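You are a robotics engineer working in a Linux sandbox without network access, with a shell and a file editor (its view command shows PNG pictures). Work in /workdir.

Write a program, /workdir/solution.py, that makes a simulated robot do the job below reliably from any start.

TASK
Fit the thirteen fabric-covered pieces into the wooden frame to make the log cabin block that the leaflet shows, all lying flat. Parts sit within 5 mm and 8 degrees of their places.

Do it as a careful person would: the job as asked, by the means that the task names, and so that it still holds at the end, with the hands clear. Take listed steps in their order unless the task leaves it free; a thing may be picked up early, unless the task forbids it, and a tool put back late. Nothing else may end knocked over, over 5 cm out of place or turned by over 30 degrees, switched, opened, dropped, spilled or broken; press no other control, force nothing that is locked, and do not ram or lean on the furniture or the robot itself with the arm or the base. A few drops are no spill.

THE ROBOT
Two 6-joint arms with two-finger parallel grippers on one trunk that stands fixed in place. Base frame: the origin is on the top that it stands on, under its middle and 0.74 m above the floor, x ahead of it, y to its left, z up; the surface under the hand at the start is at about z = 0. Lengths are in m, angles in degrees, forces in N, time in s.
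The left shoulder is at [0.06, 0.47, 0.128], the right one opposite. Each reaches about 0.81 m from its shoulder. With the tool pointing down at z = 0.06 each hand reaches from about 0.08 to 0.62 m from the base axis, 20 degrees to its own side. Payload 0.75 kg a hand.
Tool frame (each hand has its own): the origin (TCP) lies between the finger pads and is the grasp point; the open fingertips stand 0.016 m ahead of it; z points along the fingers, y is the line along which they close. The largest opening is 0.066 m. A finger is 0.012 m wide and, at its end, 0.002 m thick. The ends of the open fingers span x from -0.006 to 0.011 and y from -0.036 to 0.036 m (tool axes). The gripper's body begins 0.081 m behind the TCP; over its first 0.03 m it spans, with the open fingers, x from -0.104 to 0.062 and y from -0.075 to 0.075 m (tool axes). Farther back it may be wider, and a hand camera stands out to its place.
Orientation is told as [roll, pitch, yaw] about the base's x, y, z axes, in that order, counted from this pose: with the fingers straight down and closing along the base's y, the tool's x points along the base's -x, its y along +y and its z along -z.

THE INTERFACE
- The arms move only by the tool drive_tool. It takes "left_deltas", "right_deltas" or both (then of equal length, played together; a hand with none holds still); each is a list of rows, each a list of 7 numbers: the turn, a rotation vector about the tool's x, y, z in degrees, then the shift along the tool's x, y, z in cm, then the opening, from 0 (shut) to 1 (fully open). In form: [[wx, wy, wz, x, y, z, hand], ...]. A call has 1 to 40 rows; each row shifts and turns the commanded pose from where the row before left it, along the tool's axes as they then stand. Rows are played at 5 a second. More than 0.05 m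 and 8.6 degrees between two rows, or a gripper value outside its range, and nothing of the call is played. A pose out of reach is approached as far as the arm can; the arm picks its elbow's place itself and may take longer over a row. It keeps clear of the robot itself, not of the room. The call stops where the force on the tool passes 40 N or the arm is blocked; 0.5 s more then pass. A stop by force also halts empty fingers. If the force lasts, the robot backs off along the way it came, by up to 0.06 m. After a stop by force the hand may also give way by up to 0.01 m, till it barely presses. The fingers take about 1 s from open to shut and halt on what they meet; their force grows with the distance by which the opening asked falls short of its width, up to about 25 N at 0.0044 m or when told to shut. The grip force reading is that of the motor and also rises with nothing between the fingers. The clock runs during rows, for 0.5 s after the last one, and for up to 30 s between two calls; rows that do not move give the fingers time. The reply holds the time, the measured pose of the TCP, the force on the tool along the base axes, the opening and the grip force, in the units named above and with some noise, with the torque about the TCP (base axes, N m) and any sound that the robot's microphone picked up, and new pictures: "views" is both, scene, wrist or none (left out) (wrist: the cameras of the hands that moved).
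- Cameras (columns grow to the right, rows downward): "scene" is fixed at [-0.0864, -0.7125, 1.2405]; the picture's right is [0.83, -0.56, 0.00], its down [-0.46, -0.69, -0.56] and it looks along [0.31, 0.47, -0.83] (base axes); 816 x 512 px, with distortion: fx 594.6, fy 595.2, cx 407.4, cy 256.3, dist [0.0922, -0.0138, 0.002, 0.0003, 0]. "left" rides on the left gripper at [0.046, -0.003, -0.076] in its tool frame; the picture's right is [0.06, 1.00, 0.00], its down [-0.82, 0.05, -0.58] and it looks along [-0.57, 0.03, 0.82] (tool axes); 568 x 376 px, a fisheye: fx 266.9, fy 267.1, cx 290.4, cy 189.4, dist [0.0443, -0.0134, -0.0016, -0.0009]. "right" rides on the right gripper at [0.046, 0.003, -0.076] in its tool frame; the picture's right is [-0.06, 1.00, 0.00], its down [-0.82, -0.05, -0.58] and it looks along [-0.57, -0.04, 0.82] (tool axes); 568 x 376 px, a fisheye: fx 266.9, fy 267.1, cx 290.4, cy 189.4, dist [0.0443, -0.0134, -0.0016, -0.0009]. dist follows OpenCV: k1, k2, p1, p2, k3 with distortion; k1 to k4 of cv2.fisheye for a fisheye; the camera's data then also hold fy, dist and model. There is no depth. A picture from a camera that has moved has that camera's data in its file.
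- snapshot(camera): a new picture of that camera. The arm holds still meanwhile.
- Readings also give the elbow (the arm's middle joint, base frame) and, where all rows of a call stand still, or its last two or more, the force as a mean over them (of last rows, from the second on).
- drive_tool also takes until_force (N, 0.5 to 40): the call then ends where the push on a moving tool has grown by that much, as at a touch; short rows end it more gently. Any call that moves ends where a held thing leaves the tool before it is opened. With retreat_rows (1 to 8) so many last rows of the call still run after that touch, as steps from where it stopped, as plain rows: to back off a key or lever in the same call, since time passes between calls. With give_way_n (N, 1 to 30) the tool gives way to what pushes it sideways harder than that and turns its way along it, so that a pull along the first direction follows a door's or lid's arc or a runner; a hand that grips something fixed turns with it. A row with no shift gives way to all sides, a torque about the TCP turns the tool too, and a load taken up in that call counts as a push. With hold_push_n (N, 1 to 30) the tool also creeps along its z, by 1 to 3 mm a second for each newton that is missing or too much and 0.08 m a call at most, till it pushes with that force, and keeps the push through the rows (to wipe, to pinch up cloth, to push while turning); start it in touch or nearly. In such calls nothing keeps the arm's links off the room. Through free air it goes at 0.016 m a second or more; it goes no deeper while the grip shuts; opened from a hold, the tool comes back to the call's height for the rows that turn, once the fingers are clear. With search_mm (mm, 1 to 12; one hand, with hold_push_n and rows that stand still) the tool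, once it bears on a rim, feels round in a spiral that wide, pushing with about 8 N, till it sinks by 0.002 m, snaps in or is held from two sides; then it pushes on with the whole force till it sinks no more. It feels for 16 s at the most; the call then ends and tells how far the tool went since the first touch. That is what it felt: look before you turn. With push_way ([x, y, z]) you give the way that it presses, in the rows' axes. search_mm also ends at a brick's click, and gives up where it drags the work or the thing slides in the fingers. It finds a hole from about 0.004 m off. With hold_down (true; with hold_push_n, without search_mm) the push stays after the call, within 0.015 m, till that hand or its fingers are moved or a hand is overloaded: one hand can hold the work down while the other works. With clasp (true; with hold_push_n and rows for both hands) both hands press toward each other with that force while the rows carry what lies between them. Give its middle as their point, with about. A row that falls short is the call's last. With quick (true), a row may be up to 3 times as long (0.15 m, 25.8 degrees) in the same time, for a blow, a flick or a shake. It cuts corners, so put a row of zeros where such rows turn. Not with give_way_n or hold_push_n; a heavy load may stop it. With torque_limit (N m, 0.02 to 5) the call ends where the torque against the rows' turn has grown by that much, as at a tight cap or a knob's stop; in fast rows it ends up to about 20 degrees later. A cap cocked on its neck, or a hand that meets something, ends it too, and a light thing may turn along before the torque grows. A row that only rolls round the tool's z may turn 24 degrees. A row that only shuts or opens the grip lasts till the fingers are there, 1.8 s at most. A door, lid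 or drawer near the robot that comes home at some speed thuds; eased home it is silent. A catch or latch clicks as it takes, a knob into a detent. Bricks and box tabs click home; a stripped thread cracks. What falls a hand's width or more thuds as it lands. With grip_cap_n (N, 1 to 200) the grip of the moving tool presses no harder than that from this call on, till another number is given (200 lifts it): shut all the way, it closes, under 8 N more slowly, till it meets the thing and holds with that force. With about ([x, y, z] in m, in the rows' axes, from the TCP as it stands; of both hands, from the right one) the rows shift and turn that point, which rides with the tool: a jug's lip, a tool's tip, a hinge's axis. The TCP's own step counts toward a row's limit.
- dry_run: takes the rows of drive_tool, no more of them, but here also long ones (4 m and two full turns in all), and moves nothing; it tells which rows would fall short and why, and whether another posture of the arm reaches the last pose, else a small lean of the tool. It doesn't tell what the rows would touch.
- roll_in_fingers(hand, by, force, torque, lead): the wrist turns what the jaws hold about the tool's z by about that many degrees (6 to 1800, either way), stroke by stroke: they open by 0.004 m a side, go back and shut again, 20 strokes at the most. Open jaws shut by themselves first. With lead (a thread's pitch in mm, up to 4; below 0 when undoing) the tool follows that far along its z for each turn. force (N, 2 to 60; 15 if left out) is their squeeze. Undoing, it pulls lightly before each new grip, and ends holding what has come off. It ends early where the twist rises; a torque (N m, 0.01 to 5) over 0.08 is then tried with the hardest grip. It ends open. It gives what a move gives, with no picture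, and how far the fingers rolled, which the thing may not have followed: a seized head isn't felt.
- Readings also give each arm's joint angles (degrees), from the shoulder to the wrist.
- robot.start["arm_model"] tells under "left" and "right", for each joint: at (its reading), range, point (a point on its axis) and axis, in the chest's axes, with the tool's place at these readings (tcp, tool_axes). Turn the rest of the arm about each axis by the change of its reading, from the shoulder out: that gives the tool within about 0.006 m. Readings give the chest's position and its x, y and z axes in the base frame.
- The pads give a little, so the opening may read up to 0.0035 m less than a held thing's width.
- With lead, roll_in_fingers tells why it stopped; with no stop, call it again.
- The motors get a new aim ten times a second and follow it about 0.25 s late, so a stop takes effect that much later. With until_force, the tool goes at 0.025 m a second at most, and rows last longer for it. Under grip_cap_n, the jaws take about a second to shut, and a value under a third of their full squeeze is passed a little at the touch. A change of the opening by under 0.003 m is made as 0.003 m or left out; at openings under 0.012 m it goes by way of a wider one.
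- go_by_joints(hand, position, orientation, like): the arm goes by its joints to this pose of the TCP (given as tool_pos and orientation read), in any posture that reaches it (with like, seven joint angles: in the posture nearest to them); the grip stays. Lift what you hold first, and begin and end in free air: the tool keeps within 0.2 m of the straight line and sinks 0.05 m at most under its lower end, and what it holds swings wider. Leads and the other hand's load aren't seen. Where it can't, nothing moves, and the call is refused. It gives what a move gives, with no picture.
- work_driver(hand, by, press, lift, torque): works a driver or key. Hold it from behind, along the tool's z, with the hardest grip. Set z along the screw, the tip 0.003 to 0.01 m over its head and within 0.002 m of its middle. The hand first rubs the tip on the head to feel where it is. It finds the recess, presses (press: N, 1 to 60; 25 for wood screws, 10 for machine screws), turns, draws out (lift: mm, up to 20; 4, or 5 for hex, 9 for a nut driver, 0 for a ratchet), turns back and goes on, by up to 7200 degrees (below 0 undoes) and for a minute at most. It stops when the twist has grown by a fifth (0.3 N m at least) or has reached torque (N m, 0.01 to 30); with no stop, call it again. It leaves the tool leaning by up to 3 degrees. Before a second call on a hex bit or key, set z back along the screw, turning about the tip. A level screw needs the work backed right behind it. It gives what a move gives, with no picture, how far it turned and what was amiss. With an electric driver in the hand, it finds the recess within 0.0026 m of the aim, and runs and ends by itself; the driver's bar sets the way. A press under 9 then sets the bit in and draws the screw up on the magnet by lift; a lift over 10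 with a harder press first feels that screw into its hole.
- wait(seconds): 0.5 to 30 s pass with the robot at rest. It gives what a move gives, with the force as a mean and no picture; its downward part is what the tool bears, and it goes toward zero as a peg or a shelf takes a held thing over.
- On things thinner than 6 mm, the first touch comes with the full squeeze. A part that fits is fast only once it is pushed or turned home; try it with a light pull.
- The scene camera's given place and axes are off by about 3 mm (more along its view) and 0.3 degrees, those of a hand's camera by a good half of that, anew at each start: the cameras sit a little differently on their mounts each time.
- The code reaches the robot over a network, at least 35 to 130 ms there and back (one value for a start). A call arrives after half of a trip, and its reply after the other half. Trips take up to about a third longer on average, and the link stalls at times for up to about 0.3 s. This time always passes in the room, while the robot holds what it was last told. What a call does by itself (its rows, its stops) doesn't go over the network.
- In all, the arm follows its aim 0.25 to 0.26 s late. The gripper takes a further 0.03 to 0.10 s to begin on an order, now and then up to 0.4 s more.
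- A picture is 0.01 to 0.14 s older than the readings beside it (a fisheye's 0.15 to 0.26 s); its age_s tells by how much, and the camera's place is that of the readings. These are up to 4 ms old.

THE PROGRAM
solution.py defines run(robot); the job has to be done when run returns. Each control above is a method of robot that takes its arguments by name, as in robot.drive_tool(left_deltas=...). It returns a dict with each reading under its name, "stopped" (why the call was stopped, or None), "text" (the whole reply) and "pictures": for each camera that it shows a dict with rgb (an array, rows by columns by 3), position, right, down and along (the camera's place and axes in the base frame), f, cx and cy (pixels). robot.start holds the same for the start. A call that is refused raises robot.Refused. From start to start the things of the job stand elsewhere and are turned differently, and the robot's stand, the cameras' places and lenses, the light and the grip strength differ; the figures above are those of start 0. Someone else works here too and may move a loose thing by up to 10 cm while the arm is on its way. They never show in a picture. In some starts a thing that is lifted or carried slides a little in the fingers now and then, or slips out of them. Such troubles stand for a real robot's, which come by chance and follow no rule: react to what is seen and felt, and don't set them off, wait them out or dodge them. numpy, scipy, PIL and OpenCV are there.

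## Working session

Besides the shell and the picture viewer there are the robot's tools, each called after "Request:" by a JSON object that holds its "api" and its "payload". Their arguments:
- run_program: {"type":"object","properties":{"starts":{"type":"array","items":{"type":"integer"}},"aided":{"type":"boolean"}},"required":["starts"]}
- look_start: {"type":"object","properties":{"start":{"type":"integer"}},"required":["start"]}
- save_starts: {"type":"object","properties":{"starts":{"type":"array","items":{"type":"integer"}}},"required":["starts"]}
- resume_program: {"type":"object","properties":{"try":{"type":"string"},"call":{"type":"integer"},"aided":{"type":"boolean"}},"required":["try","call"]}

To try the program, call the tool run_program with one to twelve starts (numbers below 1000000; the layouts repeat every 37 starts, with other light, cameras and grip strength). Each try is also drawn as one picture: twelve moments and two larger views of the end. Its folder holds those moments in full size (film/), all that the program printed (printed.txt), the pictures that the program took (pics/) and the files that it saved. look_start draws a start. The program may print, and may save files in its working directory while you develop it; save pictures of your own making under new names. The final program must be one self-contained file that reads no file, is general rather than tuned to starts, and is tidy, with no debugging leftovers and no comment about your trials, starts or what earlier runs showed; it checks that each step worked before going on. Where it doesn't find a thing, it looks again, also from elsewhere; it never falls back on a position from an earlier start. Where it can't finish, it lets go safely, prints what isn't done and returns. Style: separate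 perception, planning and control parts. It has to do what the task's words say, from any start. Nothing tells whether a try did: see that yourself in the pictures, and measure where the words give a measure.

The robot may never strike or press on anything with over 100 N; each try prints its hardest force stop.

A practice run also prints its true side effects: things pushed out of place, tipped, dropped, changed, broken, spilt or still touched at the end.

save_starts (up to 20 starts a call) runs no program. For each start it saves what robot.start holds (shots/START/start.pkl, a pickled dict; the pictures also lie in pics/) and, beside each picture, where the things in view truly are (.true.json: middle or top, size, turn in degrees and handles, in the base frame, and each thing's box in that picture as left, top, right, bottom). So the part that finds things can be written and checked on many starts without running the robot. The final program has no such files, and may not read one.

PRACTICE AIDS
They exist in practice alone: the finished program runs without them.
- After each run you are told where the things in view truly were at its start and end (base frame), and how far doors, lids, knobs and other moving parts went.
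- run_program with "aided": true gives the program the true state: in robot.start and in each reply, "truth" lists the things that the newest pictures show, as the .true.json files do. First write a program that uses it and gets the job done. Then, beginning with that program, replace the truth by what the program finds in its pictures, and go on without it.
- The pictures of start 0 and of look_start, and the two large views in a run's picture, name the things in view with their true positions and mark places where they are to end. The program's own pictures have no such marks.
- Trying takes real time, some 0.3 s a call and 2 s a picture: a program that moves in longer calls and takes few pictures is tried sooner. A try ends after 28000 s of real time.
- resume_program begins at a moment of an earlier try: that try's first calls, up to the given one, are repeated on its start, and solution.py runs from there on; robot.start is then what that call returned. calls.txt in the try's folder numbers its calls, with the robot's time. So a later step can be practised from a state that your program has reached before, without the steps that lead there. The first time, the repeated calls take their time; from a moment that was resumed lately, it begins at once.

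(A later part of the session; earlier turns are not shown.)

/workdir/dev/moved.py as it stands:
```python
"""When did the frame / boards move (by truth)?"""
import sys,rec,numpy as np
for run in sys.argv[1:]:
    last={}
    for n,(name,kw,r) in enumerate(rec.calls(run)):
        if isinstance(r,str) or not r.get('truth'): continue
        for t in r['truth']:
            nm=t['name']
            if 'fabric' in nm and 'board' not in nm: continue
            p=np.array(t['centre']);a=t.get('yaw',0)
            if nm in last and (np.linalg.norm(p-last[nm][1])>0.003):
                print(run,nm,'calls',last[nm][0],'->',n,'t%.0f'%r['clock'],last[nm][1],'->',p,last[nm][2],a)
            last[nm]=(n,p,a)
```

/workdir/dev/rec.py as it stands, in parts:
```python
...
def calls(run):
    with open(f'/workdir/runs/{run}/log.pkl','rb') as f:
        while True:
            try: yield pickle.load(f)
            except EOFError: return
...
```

```bash
cd /workdir; cat > dev/pt.py <<'E'
"""truth of pieces that changed between calls a and b"""
import sys,rec,numpy as np
run,a,b=sys.argv[1],int(sys.argv[2]),int(sys.argv[3]);prev=None
for n,(name,kw,r) in enumerate(rec.calls(run)):
    if n>b: break
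    if n<a-1 or isinstance(r,str) or not r.get('truth'): continue
    cur=[(t['name'][:6],tuple(t['centre']),round(max(t['size'])*1000),t.get('yaw'),t.get('tilt'),tuple(t.get('foot_top_z',()))) for t in r['truth']]
    if prev is not None:
        ch=[c for c in cur if c not in prev]
        side='left' if 'left_deltas' in kw else 'right'
        if name=='drive_tool' or ch: print(n,name[:5],'t%.0f'%r['clock'],r[side+'_tool_pos'],'gap',r[side+'_finger_gap'],*ch[:3])
    prev=cur
E
dev/show 015_start39 340 366 | cut -c1-200; (cd dev; python3 pt.py 015_start39 348 362); dev/show 015_start59 39 60 | cut -c1-200; (cd dev; python3 pt.py 015_start59 45 56)
```

```text
344 t531 plan yellow 4 right direct 0 lean -16 along 0.20 twist 20 roll 24
347 t533 piece q0.98 n154 g11 [-0.2  0.2 -0.7| 0.25 -0.38 -0.12] c0.86 l0.98
349 t536 near q0.96 n0 g1 [ 0.2  0.0 -0.0| 0.00 -0.00 -0.02]
352 t540 shut gap=0.0261 [-0.3 -0.9 -0.2|-0.34  0.11 -0.57]
353 t542 trouble piece=yellow 4 why=it sits askew in the fingers
362 t557 put down [ 2.4  2.0  1.9| 0.88 -0.51 -0.46] at=[ 229. -188.   16.]
366 t563 plan yellow 4 right direct 1 lean 0 along 0.00 twist 0 roll 0

348 drive t536 [0.0148, -0.2695, 0.0442] gap 0.0486
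350 drive t538 [0.0145, -0.2693, 0.0274] gap 0.048
351 drive t539 [0.0146, -0.2695, 0.0271] gap 0.0261 ('long f', (0.012, -0.284, 0.01), 100, -75.0, 0, (0.0, 0.02))
352 drive t540 [0.0146, -0.2694, 0.0271] gap 0.0261
353 drive t542 [0.016, -0.2683, 0.0858] gap 0.0246 ('long f', (0.013, -0.282, 0.067), 100, -70.0, 7, (0.055, 0.078))
354 drive t544 [0.0161, -0.268, 0.0861] gap 0.0246 ('long f', (0.013, -0.281, 0.067), 100, -70.0, 7, (0.055, 0.079))
356 drive t550 [0.2118, -0.1804, 0.0808] gap 0.0246 ('long f', (0.212, -0.192, 0.061), 100, -95.0, 16, (0.047, 0.075)) ('log ca', (0.581, -0.011, 0.133), 420, -93.0, 0, (0.0, 0.265))
357 drive t551 [0.2135, -0.1839, 0.0536] gap 0.0243 ('long f', (0.213, -0.195, 0.034), 100, -95.0, 17, (0.02, 0.048))
358 drive t552 [0.2156, -0.1824, 0.0557] gap 0.0243 ('long f', (0.215, -0.194, 0.036), 100, -95.0, 17, (0.022, 0.05))
359 drive t554 [0.2161, -0.1812, 0.0383] gap 0.0243 ('long f', (0.216, -0.193, 0.019), 100, -95.0, 17, (0.006, 0.032))
360 drive t555 [0.2165, -0.1808, 0.0379] gap 0.0243 ('long f', (0.216, -0.192, 0.018), 100, -95.0, 16, (0.005, 0.032))
361 drive t556 [0.2176, -0.1806, 0.0359] gap 0.0243 ('long f', (0.217, -0.192, 0.018), 100, -95.0, 10, (0.006, 0.03))
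362 drive t557 [0.2176, -0.1804, 0.0356] gap 0.0243 ('long f', (0.217, -0.192, 0.017), 100, -95.0, 10, (0.006, 0.029))
40 t85 plan blue 7 left direct 0 lean 16 along 0.00 twist 40 roll -12
43 t87 piece q0.99 n160 g11 [-0.1  0.3  0.1| 1.80  0.88 -0.20] c0.98 l0.95
45 t90 near q0.99 n0 g1 [-0.1  0.0  0.0|-0.00 -0.00  0.07]
48 t94 shut gap=0.0266 [ 0.9 -0.9 -0.0|-0.13 -0.07 -0.09]
49 t96 trouble piece=blue 7 why=it sits askew in the fingers
58 t114 put down [-0.4 -2.6  3.8|-0.75 -0.12 -0.14] at=[180.  75.  10.]
Traceback (most recent call last):
  File "/workdir/dev/pt.py", line 7, in <module>
    cur=[(t['name'][:6],tuple(t['centre']),round(max(t['size'])*1000),t.get('yaw'),t.get('tilt'),tuple(t.get('foot_top_z',()))) for t in r['truth']]
                                                     ~^^^^^^^^
KeyError: 'size'
```

```bash
cd /workdir; dev/show 015_start59 250 370 | cut -c1-260; (cd dev; python3 pt.py 015_start59 258 268;  python3 pt.py 015_start59 310 320)
```

```text
255 t395 frame q0.87 n249 g11 [-0.1 -1.0 -0.2| 0.21 -0.13  0.13]
255 t395 home q0.75 n92 g11 [ 0.0 -0.5  0.0|-0.14 -0.00 -0.01] c0.90 l0.98
255 t395 result piece=purple 5 misfit=[ 0.5 -0.   0. ]
257 t400 plan purple 4 right direct 0 lean -8 along 0.00 twist 0 roll 0
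260 t402 piece q0.91 n159 g11 [-0.3  0.2 -0.2| 1.63 -0.62  0.02] c0.84 l0.99
262 t405 near q0.98 n0 g1 [ 0.2  0.1  0.0|-0.00  0.00  0.03]
264 t407 shut gap=0.0234 [-0.7 -0.3 -0.6|-0.06  0.18  0.11]
265 t409 trouble piece=purple 4 why=stopped in row 7 (right hand): the held thing left the tool; the commanded pose is now the measured one
305 t465 find frame q0.85 [327.  -1.] -1.8
305 t465 find leaflet q0.93 [507.  -6.] -0.0
305 t465 survey missing []
307 t485 plan purple 4 right direct 0 lean 0 along 0.00 twist 0 roll 0
310 t487 piece q0.95 n157 g11 [-0.0 -0.2  0.3|-2.55  0.94 -0.12] c0.83 l0.99
312 t489 near q0.98 n0 g1 [-0.1 -0.1  0.0| 0.00 -0.00 -0.16]
314 t491 shut gap=0.0234 [-0.4 -0.3 -1.0|-0.16 -0.13  0.37]
316 t493 held q0.97 n0 g1 [ 0.5 -0.1  0.5| 0.02 -0.55 -0.29] hand [-0.6 -0.1 17.0|-0.02 -0.35  0.29]
318 t497 trouble piece=purple 4 why=stopped in row 10 (right hand): the held thing left the tool; the commanded pose is now the measured on
358 t551 find frame q0.89 [327.  -2.] -1.7
358 t551 find leaflet q0.93 [507.  -6.] -0.1
358 t551 survey missing []
360 t572 plan purple 4 right direct 1 lean 24 along 0.00 twist 0 roll 0
363 t574 piece q0.94 n163 g11 [-0.1 -0.3 -0.3|-3.05  0.30 -0.11] c0.83 l0.98
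365 t576 near q0.98 n0 g1 [ 0.0 -0.1 -0.0| 0.00  0.00 -0.16]
367 t578 shut gap=0.0234 [-0.7  0.2 -0.0| 0.17  0.05  0.05]
369 t580 held q0.97 n0 g1 [-0.1 -0.0  1.1| 0.04 -0.81 -0.00] hand [-1.2 -0.0 17.0|-0.04 -24.90 -0.00]

259 drive t402 [0.1903, -0.1501, 0.0801] gap 0.0655
261 drive t405 [0.1888, -0.1478, 0.0488] gap 0.0357
263 drive t406 [0.1864, -0.1473, 0.0302] gap 0.0357
264 drive t407 [0.1861, -0.1478, 0.0299] gap 0.0234 ('long f', (0.186, -0.154, 0.013), 100, -38.0, 4, (0.0, 0.026))
265 drive t409 [0.1885, -0.148, 0.0824] gap 0.0 ('long f', (0.189, -0.155, 0.013), 100, -40.0, 4, (0.0, 0.027))
266 drive t411 [0.1885, -0.1481, 0.0824] gap 0.0
267 drive t412 [0.1881, -0.148, 0.0824] gap 0.0311
311 drive t489 [0.1866, -0.1464, 0.0506] gap 0.036
313 drive t490 [0.1867, -0.1458, 0.0325] gap 0.036
314 drive t491 [0.1868, -0.1467, 0.0309] gap 0.0234 ('long f', (0.188, -0.156, 0.013), 100, -39.0, 4, (0.0, 0.026))
315 drive t493 [0.1886, -0.1476, 0.0822] gap 0.0234 ('long f', (0.189, -0.156, 0.064), 100, -40.0, 4, (0.051, 0.077))Traceback (most recent call last):
  File "/workdir/dev/pt.py", line 11, in <module>
    if name=='drive_tool' or ch: print(n,name[:5],'t%.0f'%r['clock'],r[side+'_tool_pos'],'gap',r[side+'_finger_gap'],*ch[:3])
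                                                          ~^^^^^^^^^
KeyError: 'clock'
```

```bash
cd /workdir/dev; sed -i "s/            nm=t\['name'\]/            nm=t['name']\n            if 'centre' not in t: continue/" moved.py; sed -i "s/for t in r\['truth'\]\]/for t in r['truth'] if 'size' in t]/; s/if n<a-1 or isinstance(r,str)/if n<a-1 or isinstance(r,str) or 'clock' not in r/" pt.py; sed -i "s/if isinstance(r,str) or not r.get('truth')/if isinstance(r,str) or 'clock' not in r or not r.get('truth')/" moved.py; python3 moved.py $(ls ../runs | grep -E '^01[2345]'); python3 pt.py 015_start59 45 60;  python3 pt.py 015_start59 314 320
```

```text
46 drive t91 [0.1261, 0.3246, 0.0259] gap 0.0619
47 drive t92 [0.1262, 0.3242, 0.0251] gap 0.0266 ('long f', (0.119, 0.332, 0.01), 175, -118.0, 0, (0.0, 0.02))
48 drive t94 [0.1263, 0.3241, 0.0251] gap 0.0266
49 drive t96 [0.1286, 0.3235, 0.0819] gap 0.0245 ('long f', (0.12, 0.328, 0.063), 175, -113.0, 35, (0.004, 0.121))
50 drive t97 [0.1286, 0.3234, 0.0822] gap 0.0245 ('long f', (0.12, 0.327, 0.063), 175, -112.0, 35, (0.004, 0.121))
52 drive t108 [0.1918, 0.0965, 0.074] gap 0.0245 ('long f', (0.188, 0.095, 0.059), 175, 47.0, 37, (0.001, 0.116))
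53 drive t109 [0.1918, 0.0963, 0.0741] gap 0.0245
54 drive t110 [0.1921, 0.0949, 0.0429] gap 0.0234 ('long f', (0.188, 0.091, 0.027), 175, 55.0, 13, (0.0, 0.054))
55 drive t111 [0.1921, 0.0943, 0.027] gap 0.0234 ('long f', (0.188, 0.089, 0.011), 175, 57.0, 4, (0.0, 0.022))
56 drive t112 [0.1922, 0.0929, 0.0266] gap 0.0234 ('long f', (0.189, 0.087, 0.01), 175, 57.0, 3, (0.0, 0.021))
57 drive t113 [0.1917, 0.0926, 0.0257] gap 0.0234 ('long f', (0.189, 0.087, 0.01), 175, 58.0, 0, (0.0, 0.02))
58 drive t114 [0.1918, 0.0924, 0.0256] gap 0.0234
59 drive t115 [0.192, 0.0956, 0.0182] gap 0.0315
60 drive t117 [0.1927, 0.0961, 0.0751] gap 0.0315
314 drive t491 [0.1868, -0.1467, 0.0309] gap 0.0234 ('long f', (0.188, -0.156, 0.013), 100, -39.0, 4, (0.0, 0.026))
315 drive t493 [0.1886, -0.1476, 0.0822] gap 0.0234 ('long f', (0.189, -0.156, 0.064), 100, -40.0, 4, (0.051, 0.077))
318 drive t497 [0.2106, -0.11, 0.0813] gap 0.0 ('long f', (0.204, -0.126, 0.014), 100, -19.0, 5, (0.0, 0.028))
319 drive t499 [0.2106, -0.1101, 0.0812] gap 0.0
320 drive t500 [0.2106, -0.1104, 0.0812] gap 0.0311Traceback (most recent call last):
  File "/workdir/dev/moved.py", line 5, in <module>
    for n,(name,kw,r) in enumerate(rec.calls(run)):
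                         ~~~~~~~~~^^^^^^^^^^^^^^^^
  File "/workdir/dev/rec.py", line 28, in calls
    with open(f'/workdir/runs/{run}/log.pkl','rb') as f:
         ~~~~^^^^^^^^^^^^^^^^^^^^^^^^^^^^^^^^^^^^^
FileNotFoundError: [Errno 2] No such file or directory: '/workdir/runs/013_start10/log.pkl'
```

```bash
cd /workdir; cat src/d_block.py
```

```text
# ---------------------------------------------------------------------------
# Perception: the frame, the leaflet and the pieces
# ---------------------------------------------------------------------------

@dataclass(eq=False)
class Piece:
    """A piece of the block. Its slot's x runs along it toward the piece before it; its y points outward."""

    fabric: str
    cells: int
    slot: np.ndarray
    pose: np.ndarray = None
    known_print: tuple = None
    on_side: bool = False
    fitted: bool = False
    pressed: bool = False
    handovers: int = 0
    missed_at: tuple = ()

    def __str__(self):
        return f"{self.fabric} {self.cells}-cell piece"

    def forget(self):
        """Notes that the place where it was thought to lie led to nothing."""
        self.pose, self.missed_at = None, (*self.missed_at, self.pose[:3, 3])

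    def turned_like(self, where, model):
        """Of the poses that give it the same shape in that place, the one nearest to the model."""
        options = [turned_about(where, quarters) for quarters in self.turns]
        return min(options, key=lambda option: np.linalg.norm(difference(option, model)))

    @property
    def length(self):
        return self.cells * CELL

    @property
    def turns(self):
        """The quarter turns that leave its shape the same."""
        return range(0, 4, 1 if self.cells == 1 and not self.on_side else 2)

    @property
    def box(self):
        """Its visible shape, without the rounding of its edges."""
        width, height = (PIECE_HEIGHT, CELL) if self.on_side else (CELL, PIECE_HEIGHT)
        return Box(np.eye(4), np.array([self.length - MM, width - MM, height]), self.fabric)

    @property
    def slot_box(self):
        return Box(self.slot, np.array([self.length, CELL, PIECE_HEIGHT]), self.fabric)


def without_roll(piece_pose, up=Z):
    """The piece's pose, turned about the middle line of its top until that is level across."""
    along = piece_pose[:3, 0]
    across = unit(np.cross(up, along))
    top = transform(piece_pose, Z * PIECE_HEIGHT / 2)
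    return pose(top, np.column_stack([along, across, np.cross(along, across)])) @ pose(-Z * PIECE_HEIGHT / 2)


def log_cabin():
    """The leaflet's block in its order: three rings from the outside in (far, left, near, right), then the centre."""
    height, pieces = FRAME_FLOOR + PIECE_HEIGHT / 2, []
    for ring, fabrics in zip((3, 2, 1), (("blue", "pink"), ("purple", "yellow"), ("teal", "white"))):
        for side, (shorter, along) in enumerate(((0, 0), (1, -0.5), (1, -0.5), (2, 0))):
            slot = flat_pose(0, 0, height, (side - 1) * np.pi / 2) @ pose((along * CELL, ring * CELL, 0))
            pieces.append(Piece(fabrics[side // 2], 2 * ring + 1 - shorter, slot))
    return pieces + [Piece("red", 1, flat_pose(0, 0, height, -np.pi / 2))]


def frame_boxes():
    rail = np.array([(FRAME_OUTER - FRAME_INNER) / 2, FRAME_OUTER, FRAME_HEIGHT])
    middle = pose(((FRAME_OUTER + FRAME_INNER) / 4, 0, FRAME_HEIGHT / 2))
    floor = Box(pose(Z * FRAME_FLOOR / 2), np.array([FRAME_INNER, FRAME_INNER, FRAME_FLOOR]), "wood")
    return [floor] + [Box(flat_pose(0, 0, 0, side * np.pi / 2) @ middle, rail, "rail") for side in range(4)]


FLUSH, SEATED = 2.5 * MM, 4.5 * MM
ALIKE, KNOWN_AGAIN = 0.65, 0.5
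POINTS_PER_EDGE = 25
LEAFLET_SIZE = np.array([0.004, 0.42, 0.297])
LEAFLET_PANEL = Box(pose(axes=turn(Y * 28 * DEG)) @ pose(Z * LEAFLET_SIZE[2] / 2), LEAFLET_SIZE, "white")
LEAFLET_STAND = Box(pose((0.13, 0, 0.06)), np.array([0.12, 0.42, 0.12]), "white")
MAST = [Box(pose(Z * 0.015), np.array([0.11, 0.11, 0.03]), "white"), Box(pose(Z * 0.1), np.array([0.07, 0.07, 0.2]), "white")]


class TopMap:
    """What several views show of each material, as seen from straight above at the height of the pieces' tops."""

    PITCH = 2.5 * MM

    def __init__(self, views, hidden_by=()):
        x, y = np.arange(-0.12, 0.74, self.PITCH), np.arange(-0.8, 0.8, self.PITCH)
        self.points = np.stack(np.broadcast_arrays(x[None], y[:, None], PIECE_HEIGHT + BOARD_HEIGHT / 2), -1)
        totals, weights = dict.fromkeys([*HUES, "white"], 0), 0
        for view in views:
            pixels, offsets = view.project(self.points), self.points - view.pose[:3, 3]
            distance, rays = np.linalg.norm(offsets, axis=-1), unit(offsets)
            seen = view.shows(pixels) & (rays[..., 2] < -0.45)
            for box in hidden_by:
                seen &= np.isinf(box.entry(view.pose[:3, 3], rays)[0])
            samples = {name: sample(view.materials[name], pixels) for name in totals}
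            weight = (seen * (rays[..., 2] * 0.3 / distance) ** 4 * np.clip(sum(samples.values()), 0.2, 1)).astype(np.float32)
            totals, weights = {name: totals[name] + weight * samples[name] for name in totals}, weights + weight
        self.materials = {name: total / (weights + 1e-4) for name, total in totals.items()}

    def table(self):
        """The area that the mat spans."""
        mat = cv2.morphologyEx((self.materials["mat"] > 0.7).astype(np.uint8), cv2.MORPH_OPEN, np.ones((11, 11), np.uint8))
        return cv2.fillConvexPoly(np.zeros_like(mat), cv2.convexHull(cv2.findNonZero(mat)), 1) if mat.any() else mat

    def mean(self, image, yaw, middle, size):
        """At each spot, the image's mean over a rectangle that lies at middle in axes turned by yaw."""
        half = int((np.abs(middle) + np.divide(size, 2)).sum() / self.PITCH) + 1
        spots = np.dstack(np.meshgrid(*[np.arange(-half, half + 1) * self.PITCH] * 2)) @ turn(Z * yaw)[:2, :2]
        kernel = ramp(np.abs(spots - middle) - np.divide(size, 2), self.PITCH / 2, -self.PITCH / 2).prod(-1)
        return cv2.filter2D(image, -1, kernel / kernel.sum(), borderType=cv2.BORDER_CONSTANT)

    def at(self, image, spots):
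        return sample(image, (spots[None, :, :2] - self.points[0, 0, :2]) / self.PITCH)[0]

    def peaks(self, score, yaws, count=1):
        """The score and pose at the highest peaks of score(yaw)."""
        scores = np.array([score(yaw) for yaw in yaws])
        best = scores.max(0)
        spots = np.argwhere(best == cv2.dilate(best, np.ones((9, 9), np.uint8)))
        spots = spots[np.argsort(-best[tuple(spots.T)])[:count]]
        return [(best[row, column], flat_pose(*self.points[row, column, :2], 0, yaws[scores[:, row, column].argmax()]))
                for row, column in spots]


def best_views(views, where, count):
    """The views that show a place most squarely and most fully."""
    points = transform(where, list(itertools.product((-CELL, 0, CELL), (-CELL, 0, CELL), (0,))))

    def worth(view):
        offset = where[:3, 3] - view.pose[:3, 3]
        return view.shows(view.project(points)).mean() * -offset[2] / (offset @ offset)

    return sorted(views, key=worth, reverse=True)[:count]


def find_frame(views, boxes):
    """The frame's pose, its x pointing away from the robot; None if it doesn't show."""
    top = TopMap(views)
    rail, width = top.materials["rail"], (FRAME_OUTER - FRAME_INNER) / 2

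    def score(yaw):
        sides = [top.mean(rail, yaw + side * np.pi / 2, (FRAME_OUTER / 2 - width / 2, 0), (width, FRAME_OUTER)) for side in range(4)]
        return np.mean(sides, 0) + np.min(sides, 0) - top.mean(rail, yaw, (0, 0), (FRAME_INNER - CELL,) * 2)

    guess = top.peaks(score, np.arange(-45, 45, 5) * DEG)[0][1]
    fit = fit_boxes(best_views(views, guess, 3), boxes, guess, on_table(5 * MM, 2 * DEG), spacing=5 * MM)
    note("find frame", fit=fit)
    return flattened(fit.pose) if fit.quality > 0.4 else None


def find_leaflet(views, frame):
    """The pose of the leaflet's lower edge behind the frame; None if it doesn't show."""
    top = TopMap(views)
    paper, mat, width = top.materials["white"], top.materials["mat"], LEAFLET_SIZE[1]
    behind = top.points[..., 0] > frame[0, 3] + FRAME_OUTER / 4

    def score(yaw):
        edge = top.mean(paper - mat, yaw, (CELL / 2, 0), (CELL, width)) + top.mean(mat - paper, yaw, (-CELL / 2, 0), (CELL, width))
        return behind * (edge + sum(top.mean(mat, yaw, (CELL, way * (width + 2 * CELL) / 2), (2 * CELL, CELL)) for way in (1, -1)) / 4)

    guess = top.peaks(score, np.arange(-30, 31, 3) * DEG)[0][1] @ pose(X * 15 * MM)
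    fit = fit_boxes(best_views(views, guess, 4), [LEAFLET_PANEL], guess, on_table(10 * MM, 2 * DEG), spacing=10 * MM)
    note("find leaflet", fit=fit)
    return flattened(fit.pose) if fit.quality > 0.3 else None


def coverage(views, piece, where, others):
    """How evenly the piece's fabric covers its cells there, less how far it goes on beyond them."""
    middles = [(along - (piece.cells - 1) / 2, 0, 0) for along in (*range(piece.cells), -1, piece.cells)]
    middles += [(0, -1, 0), (0, 1, 0)] * (piece.cells == 1)
    spots = np.array(list(itertools.product(*[np.linspace(-9, 9, 7) * MM] * 2, [PIECE_HEIGHT / 2])))
    points = transform(where, spots + np.array(middles)[:, None] * CELL)
    total, count = 0, 0
    for view in views:
        pixels, rays = view.project(points), unit(points[piece.cells:] - view.pose[:3, 3])
        counted = view.shows(pixels)
        for box in [piece.box.placed(where), *others]:
            if box.material == piece.fabric or (piece.fabric == "white" and box.material in WHITE_IN_PRINT):
                counted[piece.cells:] &= np.isinf(box.entry(view.pose[:3, 3], rays)[0])
        total, count = total + (counted * sample(view.materials[piece.fabric], pixels)).sum(1), count + counted.sum(1)
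    inside, beyond = np.split(total / np.maximum(count, 10), [piece.cells])
    return (inside.min() - beyond.max()) / max(inside.mean(), 0.4)


def best_fit(views, piece, guesses, spread, others):
    near = [box for box in others if box.distance(guesses[0][:3, 3]) < piece.length / 2 + 2 * CELL]
    return max((fit_boxes(views, [piece.box], guess, spread, near) for guess in guesses), key=lambda fit: fit.support * fit.quality)


def fit_lying(views, piece, guess, others=()):
    """Fits a piece that lies near a guess. A square is tried at three turns."""
    angles = (0, 30 * DEG, -30 * DEG) if piece.cells == 1 else (0,)
    spread = np.r_[5 * MM, 5 * MM, 3 * MM, np.array([7, min(8, 16 / piece.cells), 5 if piece.cells > 2 else 8]) * DEG]
    return best_fit(views, piece, [guess @ pose(axes=turn(Z * angle)) for angle in angles], spread, others)


def fit_by_top(views, piece, guess, others, roll=6 * DEG, pitch=6 * DEG):
    """Fits a piece's height and tilt by its print in two views, and the rest by its outline."""
    likeness, where = match_top(views, piece.box.placed(guess), roll, pitch)
    spread = [2.5 * MM, 2.5 * MM, 0.3 * MM, roll / 4, pitch / 8 / piece.cells, 4 * DEG]
    return replace(best_fit(views, piece, [where], spread, others), likeness=likeness)


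def fit_any_way_up(views, piece, others):
    """Fits a piece that may also lean on something or lie on its side. Returns the fit and whether it is on its side."""
    def option(weight, on_side, start):
        turned = replace(piece, on_side=on_side)
        fit = fit_by_top(views, turned, fit_lying(views, turned, start, others).pose, others)
        sunk = ground_height(others, piece, fit.pose) + turned.box.size[2] / 2 - fit.pose[2, 3]
        weight *= (0.85 if on_side or abs(roll_of(fit.pose)) > 20 * DEG else 1) * (0.5 if sunk > 3 * MM else 1)
        return weight * fit.support * fit.quality ** 2 * fit.likeness ** 4, fit, on_side

    options = [option(1.2, piece.on_side, piece.pose)]
    first = options[0][1]
    if first.quality < 0.8 and first.likeness > KNOWN_AGAIN or piece.on_side:
        for on_side, quarters, roll in itertools.product((False, True), range(1 + (piece.cells == 1)), (0, 28 * DEG, -28 * DEG)):
            rise = 2.5 * MM * (piece.on_side - on_side)
            options.append(option(1, on_side, turned_about(without_roll(first.pose), quarters) @ pose(Z * rise, turn(X * roll))))
    return max(options, key=lambda rated: rated[0])[1:]


def fit_held(view, piece, guess, others):
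    """Finds a piece between the fingers, where it may have slid along or tipped. Returns its print's likeness and its pose."""
    spread = np.array([2.5 * MM, MM, 2 * MM, 0.4 * DEG, 3 * DEG, 0.7 * DEG])

    def tracked(start):
        return track_print(view, piece.box.placed(start), piece.known_print, spread)

    def worth(match):
        return match[0] + 0.4 * best_fit([view], piece, [match[1]], spread / 10, others).quality

    first = tracked(guess)
    if first[0] > 0.75 and abs((inverse(guess) @ first[1])[0, 3]) < 3.5 * MM:
        return first
    slides = itertools.product(np.array([0, -8, 8]) * MM, np.array([0, -10, 10]) * DEG)
    starts = [best_fit([view], piece, [guess @ pose(X * along, turn(Y * tip))], 1.3 * spread, others).pose for along, tip in slides]
    other = max(map(tracked, starts), key=worth)
    return other if worth(other) > worth(first) + 0.04 else first


def piece_candidates(top, views, piece, taken):
    """The worth and pose of the places, clear of the boxes that are taken, that look like the piece."""
    cloth = cv2.morphologyEx(top.materials["yellow"], cv2.MORPH_OPEN, np.ones((15, 15), np.uint8))
    cloth = cv2.morphologyEx(cloth, cv2.MORPH_CLOSE, np.ones((61, 61), np.uint8))
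    fabric = top.materials[piece.fabric] * top.table() * (1 - 0.9 * cv2.dilate(cloth, np.ones((5, 5), np.uint8)))
    for box in taken:
        if box.size[2] > CELL:
            fabric[box.distance(top.points) < 15 * MM] = 0
        elif box.material == piece.fabric or (piece.fabric == "white" and box.material != "wood"):
            fabric[box.ground_distance(top.points) < 2 * MM] = 0

    def score(yaw):
        inside = top.mean(fabric, yaw, (0, 0), (piece.length - 4 * MM, CELL - 4 * MM))
        ends = [top.mean(fabric, yaw, (way * (piece.length / 2 + 10 * MM), 0), (12 * MM, CELL)) for way in (1, -1)]
        sides = [top.mean(fabric, yaw, (0, way * (CELL / 2 + 8 * MM)), (piece.length, 10 * MM)) for way in (1, -1)]
        return inside - (sum(sides) + sum(ends) / 2) / 3 - np.max(sides + ends, 0) / 4

    yaws = np.arange(0, 90 if piece.cells == 1 else 180, 6 if piece.cells > 3 else 10) * DEG
    peaks = top.peaks(score, yaws, (8 if piece.fabric == "white" else 4) + len(piece.missed_at))
    for height, guess in peaks:
        if height > max(0.05, 0.4 * peaks[0][0]):
            seen_in = best_views(views, guess, 3)
            level = max(ground_height(taken, piece, guess), BOARD_HEIGHT / 2) + PIECE_HEIGHT / 2
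            fit = fit_lying(seen_in, piece, at_height(guess, level), taken)
            cover = coverage(seen_in, piece, fit.pose, taken)
            note("candidate", piece=piece, height=height, fit=fit, cover=cover)
            if fit.quality + cover + height > 1.4:
                misses = sum(np.linalg.norm(place - fit.pose[:3, 3]) < 15 * MM for place in piece.missed_at)
                yield fit.quality + cover + height - 0.6 * misses, fit.pose


def top_height(boxes, points):
    """The height of the highest level box under any of the points."""
    return max((box.pose[2, 3] + box.size[2] / 2 for box in boxes if box.ground_distance(points).min() < 0), default=0.0)


def ground_height(boxes, piece, where):
    """The height at which a piece would rest on the boxes, taking the mean of its two halves."""
    half = np.outer(np.linspace(0, piece.length / 2 - 6 * MM, 5), X)
    return np.mean([top_height(boxes, transform(where, way * half)) for way in (1, -1)])


def find_pieces(top, views, pieces, taken):
    """The poses of those pieces that the views show. White is sought last, as other prints hold white too."""
    found = {}
    for white in (False, True):
        boxes = taken + [piece.box.placed(where) for piece, where in found.items()]
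        candidates = [(worth, piece, where) for piece in pieces if (piece.fabric == "white") == white
                      for worth, where in piece_candidates(top, views, piece, boxes)]
        for _, piece, where in sorted(candidates, key=lambda candidate: -candidate[0]):
            middles = transform(where, np.outer(np.arange(piece.cells) - (piece.cells - 1) / 2, X * CELL))
            if piece not in found and all(other.box.placed(place).distance(middles).min() > 0 for other, place in found.items()):
                found[piece] = where
    return found


class Scene:
    """What is known of the things on the table."""

    def __init__(self):
        self.pieces = log_cabin()
        self.base = np.eye(4)
        self.frame = self.leaflet = self.top = None

    @property
    def loose(self):
        return [piece for piece in self.pieces if not piece.fitted]

    @property
    def obstacles(self):
        """The things that stand tall."""
        leaflet = [] if self.leaflet is None else [box.placed(self.leaflet) for box in (LEAFLET_PANEL, LEAFLET_STAND)]
        return [box.placed(self.base) for box in MAST] + leaflet

    def block(self, where=np.eye(4)):
        """The frame with the pieces that are fitted."""
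        return [box.placed(where) for box in frame_boxes() + [piece.slot_box for piece in self.pieces if piece.fitted]]

    def neighbours(self, piece):
        """The things that lie low, but for this piece."""
        lying = [other for other in self.loose if other is not piece and other.pose is not None]
        return self.block(self.frame) + [other.box.placed(other.pose) for other in lying]

    def slot(self, piece):
        return self.frame @ piece.slot

    def rims(self, piece):
        """The heights around a piece's slot: ahead, behind, outward and inward."""
        probes = np.array([X * (piece.length + CELL), -X * (piece.length + CELL), Y * 2 * CELL, -Y * 2 * CELL]) / 2
        return [top_height(self.block(), transform(piece.slot, probe[None])) for probe in probes]

    def is_enclosed(self, piece):
        return min(self.rims(piece)) > FRAME_FLOOR + MM

    def misfit(self, piece, where):
        """How far a piece lies off its slot: sideways at worst, and upward at its end ahead and its end behind."""
        corners = np.array([(x, y, PIECE_HEIGHT) for x in (piece.length, -piece.length) for y in (CELL, -CELL)]) / 2
        flat = not piece.on_side and abs(roll_of(where)) < 16 * DEG
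        where = inverse(self.slot(piece)) @ without_roll(where)
        misses = [transform(turned_about(where, quarters), corners) - corners for quarters in piece.turns]
        miss = min(misses, key=np.linalg.norm)
        return np.abs(miss[:, :2]).max() if flat else np.inf, miss[:2, 2].max(), miss[2:, 2].max()

    def is_inside(self, piece, where):
        """Whether both ends of a piece are down between the walls of its slot."""
        sideways, *rises = self.misfit(piece, where)
        return sideways < 5 * MM and all(FRAME_FLOOR + rise < rim - 3 * MM for rise, rim in zip(rises, self.rims(piece)))

    def is_down(self, piece, where, within):
        return self.is_inside(piece, where) and max(self.misfit(piece, where)[1:]) < within

    def lies_home(self, piece, views):
        """Whether two views show the piece flush in its slot; notes its pose if so."""
        neighbours, slot = self.neighbours(piece), piece.turned_like(self.slot(piece), piece.pose)
        fit = fit_by_top(views, replace(piece, on_side=False), slot, neighbours, DEG, min(piece.cells, 4) * 1.5 * DEG)
        cover = coverage(views, piece, fit.pose, neighbours)
        note("home", views=views, fit=fit, boxes=[piece.box], guess=slot, others=neighbours, cover=cover)
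        outlined = fit.quality + cover > 1.3 or self.is_enclosed(piece) and cover > 0.7
        home = fit.likeness > ALIKE and outlined and self.is_down(piece, fit.pose, FLUSH)
        if home:
            piece.pose, piece.on_side = fit.pose, False
        return home

    def measure(self, piece, views):
        """Measures a piece from two views, near where it should lie; False if it isn't there."""
        if np.linalg.norm((piece.pose - self.slot(piece))[:2, 3]) < CELL / 2 and self.lies_home(piece, views):
            return True
        neighbours = self.neighbours(piece)
        fit, piece.on_side = fit_any_way_up(views, piece, neighbours)
        cover = coverage(views, piece, fit.pose, neighbours)
        note("piece", views=views, fit=fit, boxes=[piece.box], guess=piece.pose, others=neighbours, cover=cover)
        found = fit.likeness > ALIKE and fit.quality > 0.45 and fit.quality + cover > 0.9
        piece.pose = fit.pose if found else piece.pose
        return found

    def track_frame(self, views, others=()):
        """Follows small moves of the frame; False if it isn't where it was."""
        fit = fit_boxes(views, self.block(), self.frame, on_table(3 * MM, DEG), others, 5 * MM)
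        note("frame", views=views, fit=fit, boxes=self.block(), others=others, guess=self.frame)
        if fit.quality > 0.45:
            known = np.diag(np.square(on_table(1.5 * MM, 0.4 * DEG)))
            gain = known @ np.linalg.inv(known + POINTS_PER_EDGE * fit.covariance)
            self.frame = flattened(nudged(self.frame, gain @ difference(fit.pose, self.frame)))
        return fit.quality > 0.45

    def take_stock(self, views):
        """Finds everything anew; returns whether nothing is missing."""
        frame = find_frame(views, self.block())
        if frame is None:
            return False
        self.frame, leaflet = frame, find_leaflet(views, frame)
        self.leaflet = self.leaflet if leaflet is None else leaflet
        self.top = TopMap(views, self.obstacles)
        for piece in self.loose:
            piece.pose, piece.on_side = None, False
        for piece, where in find_pieces(self.top, views, self.loose, self.obstacles + self.block(frame)).items():
            piece.pose = where
        return self.leaflet is not None and all(piece.pose is not None for piece in self.loose)
```

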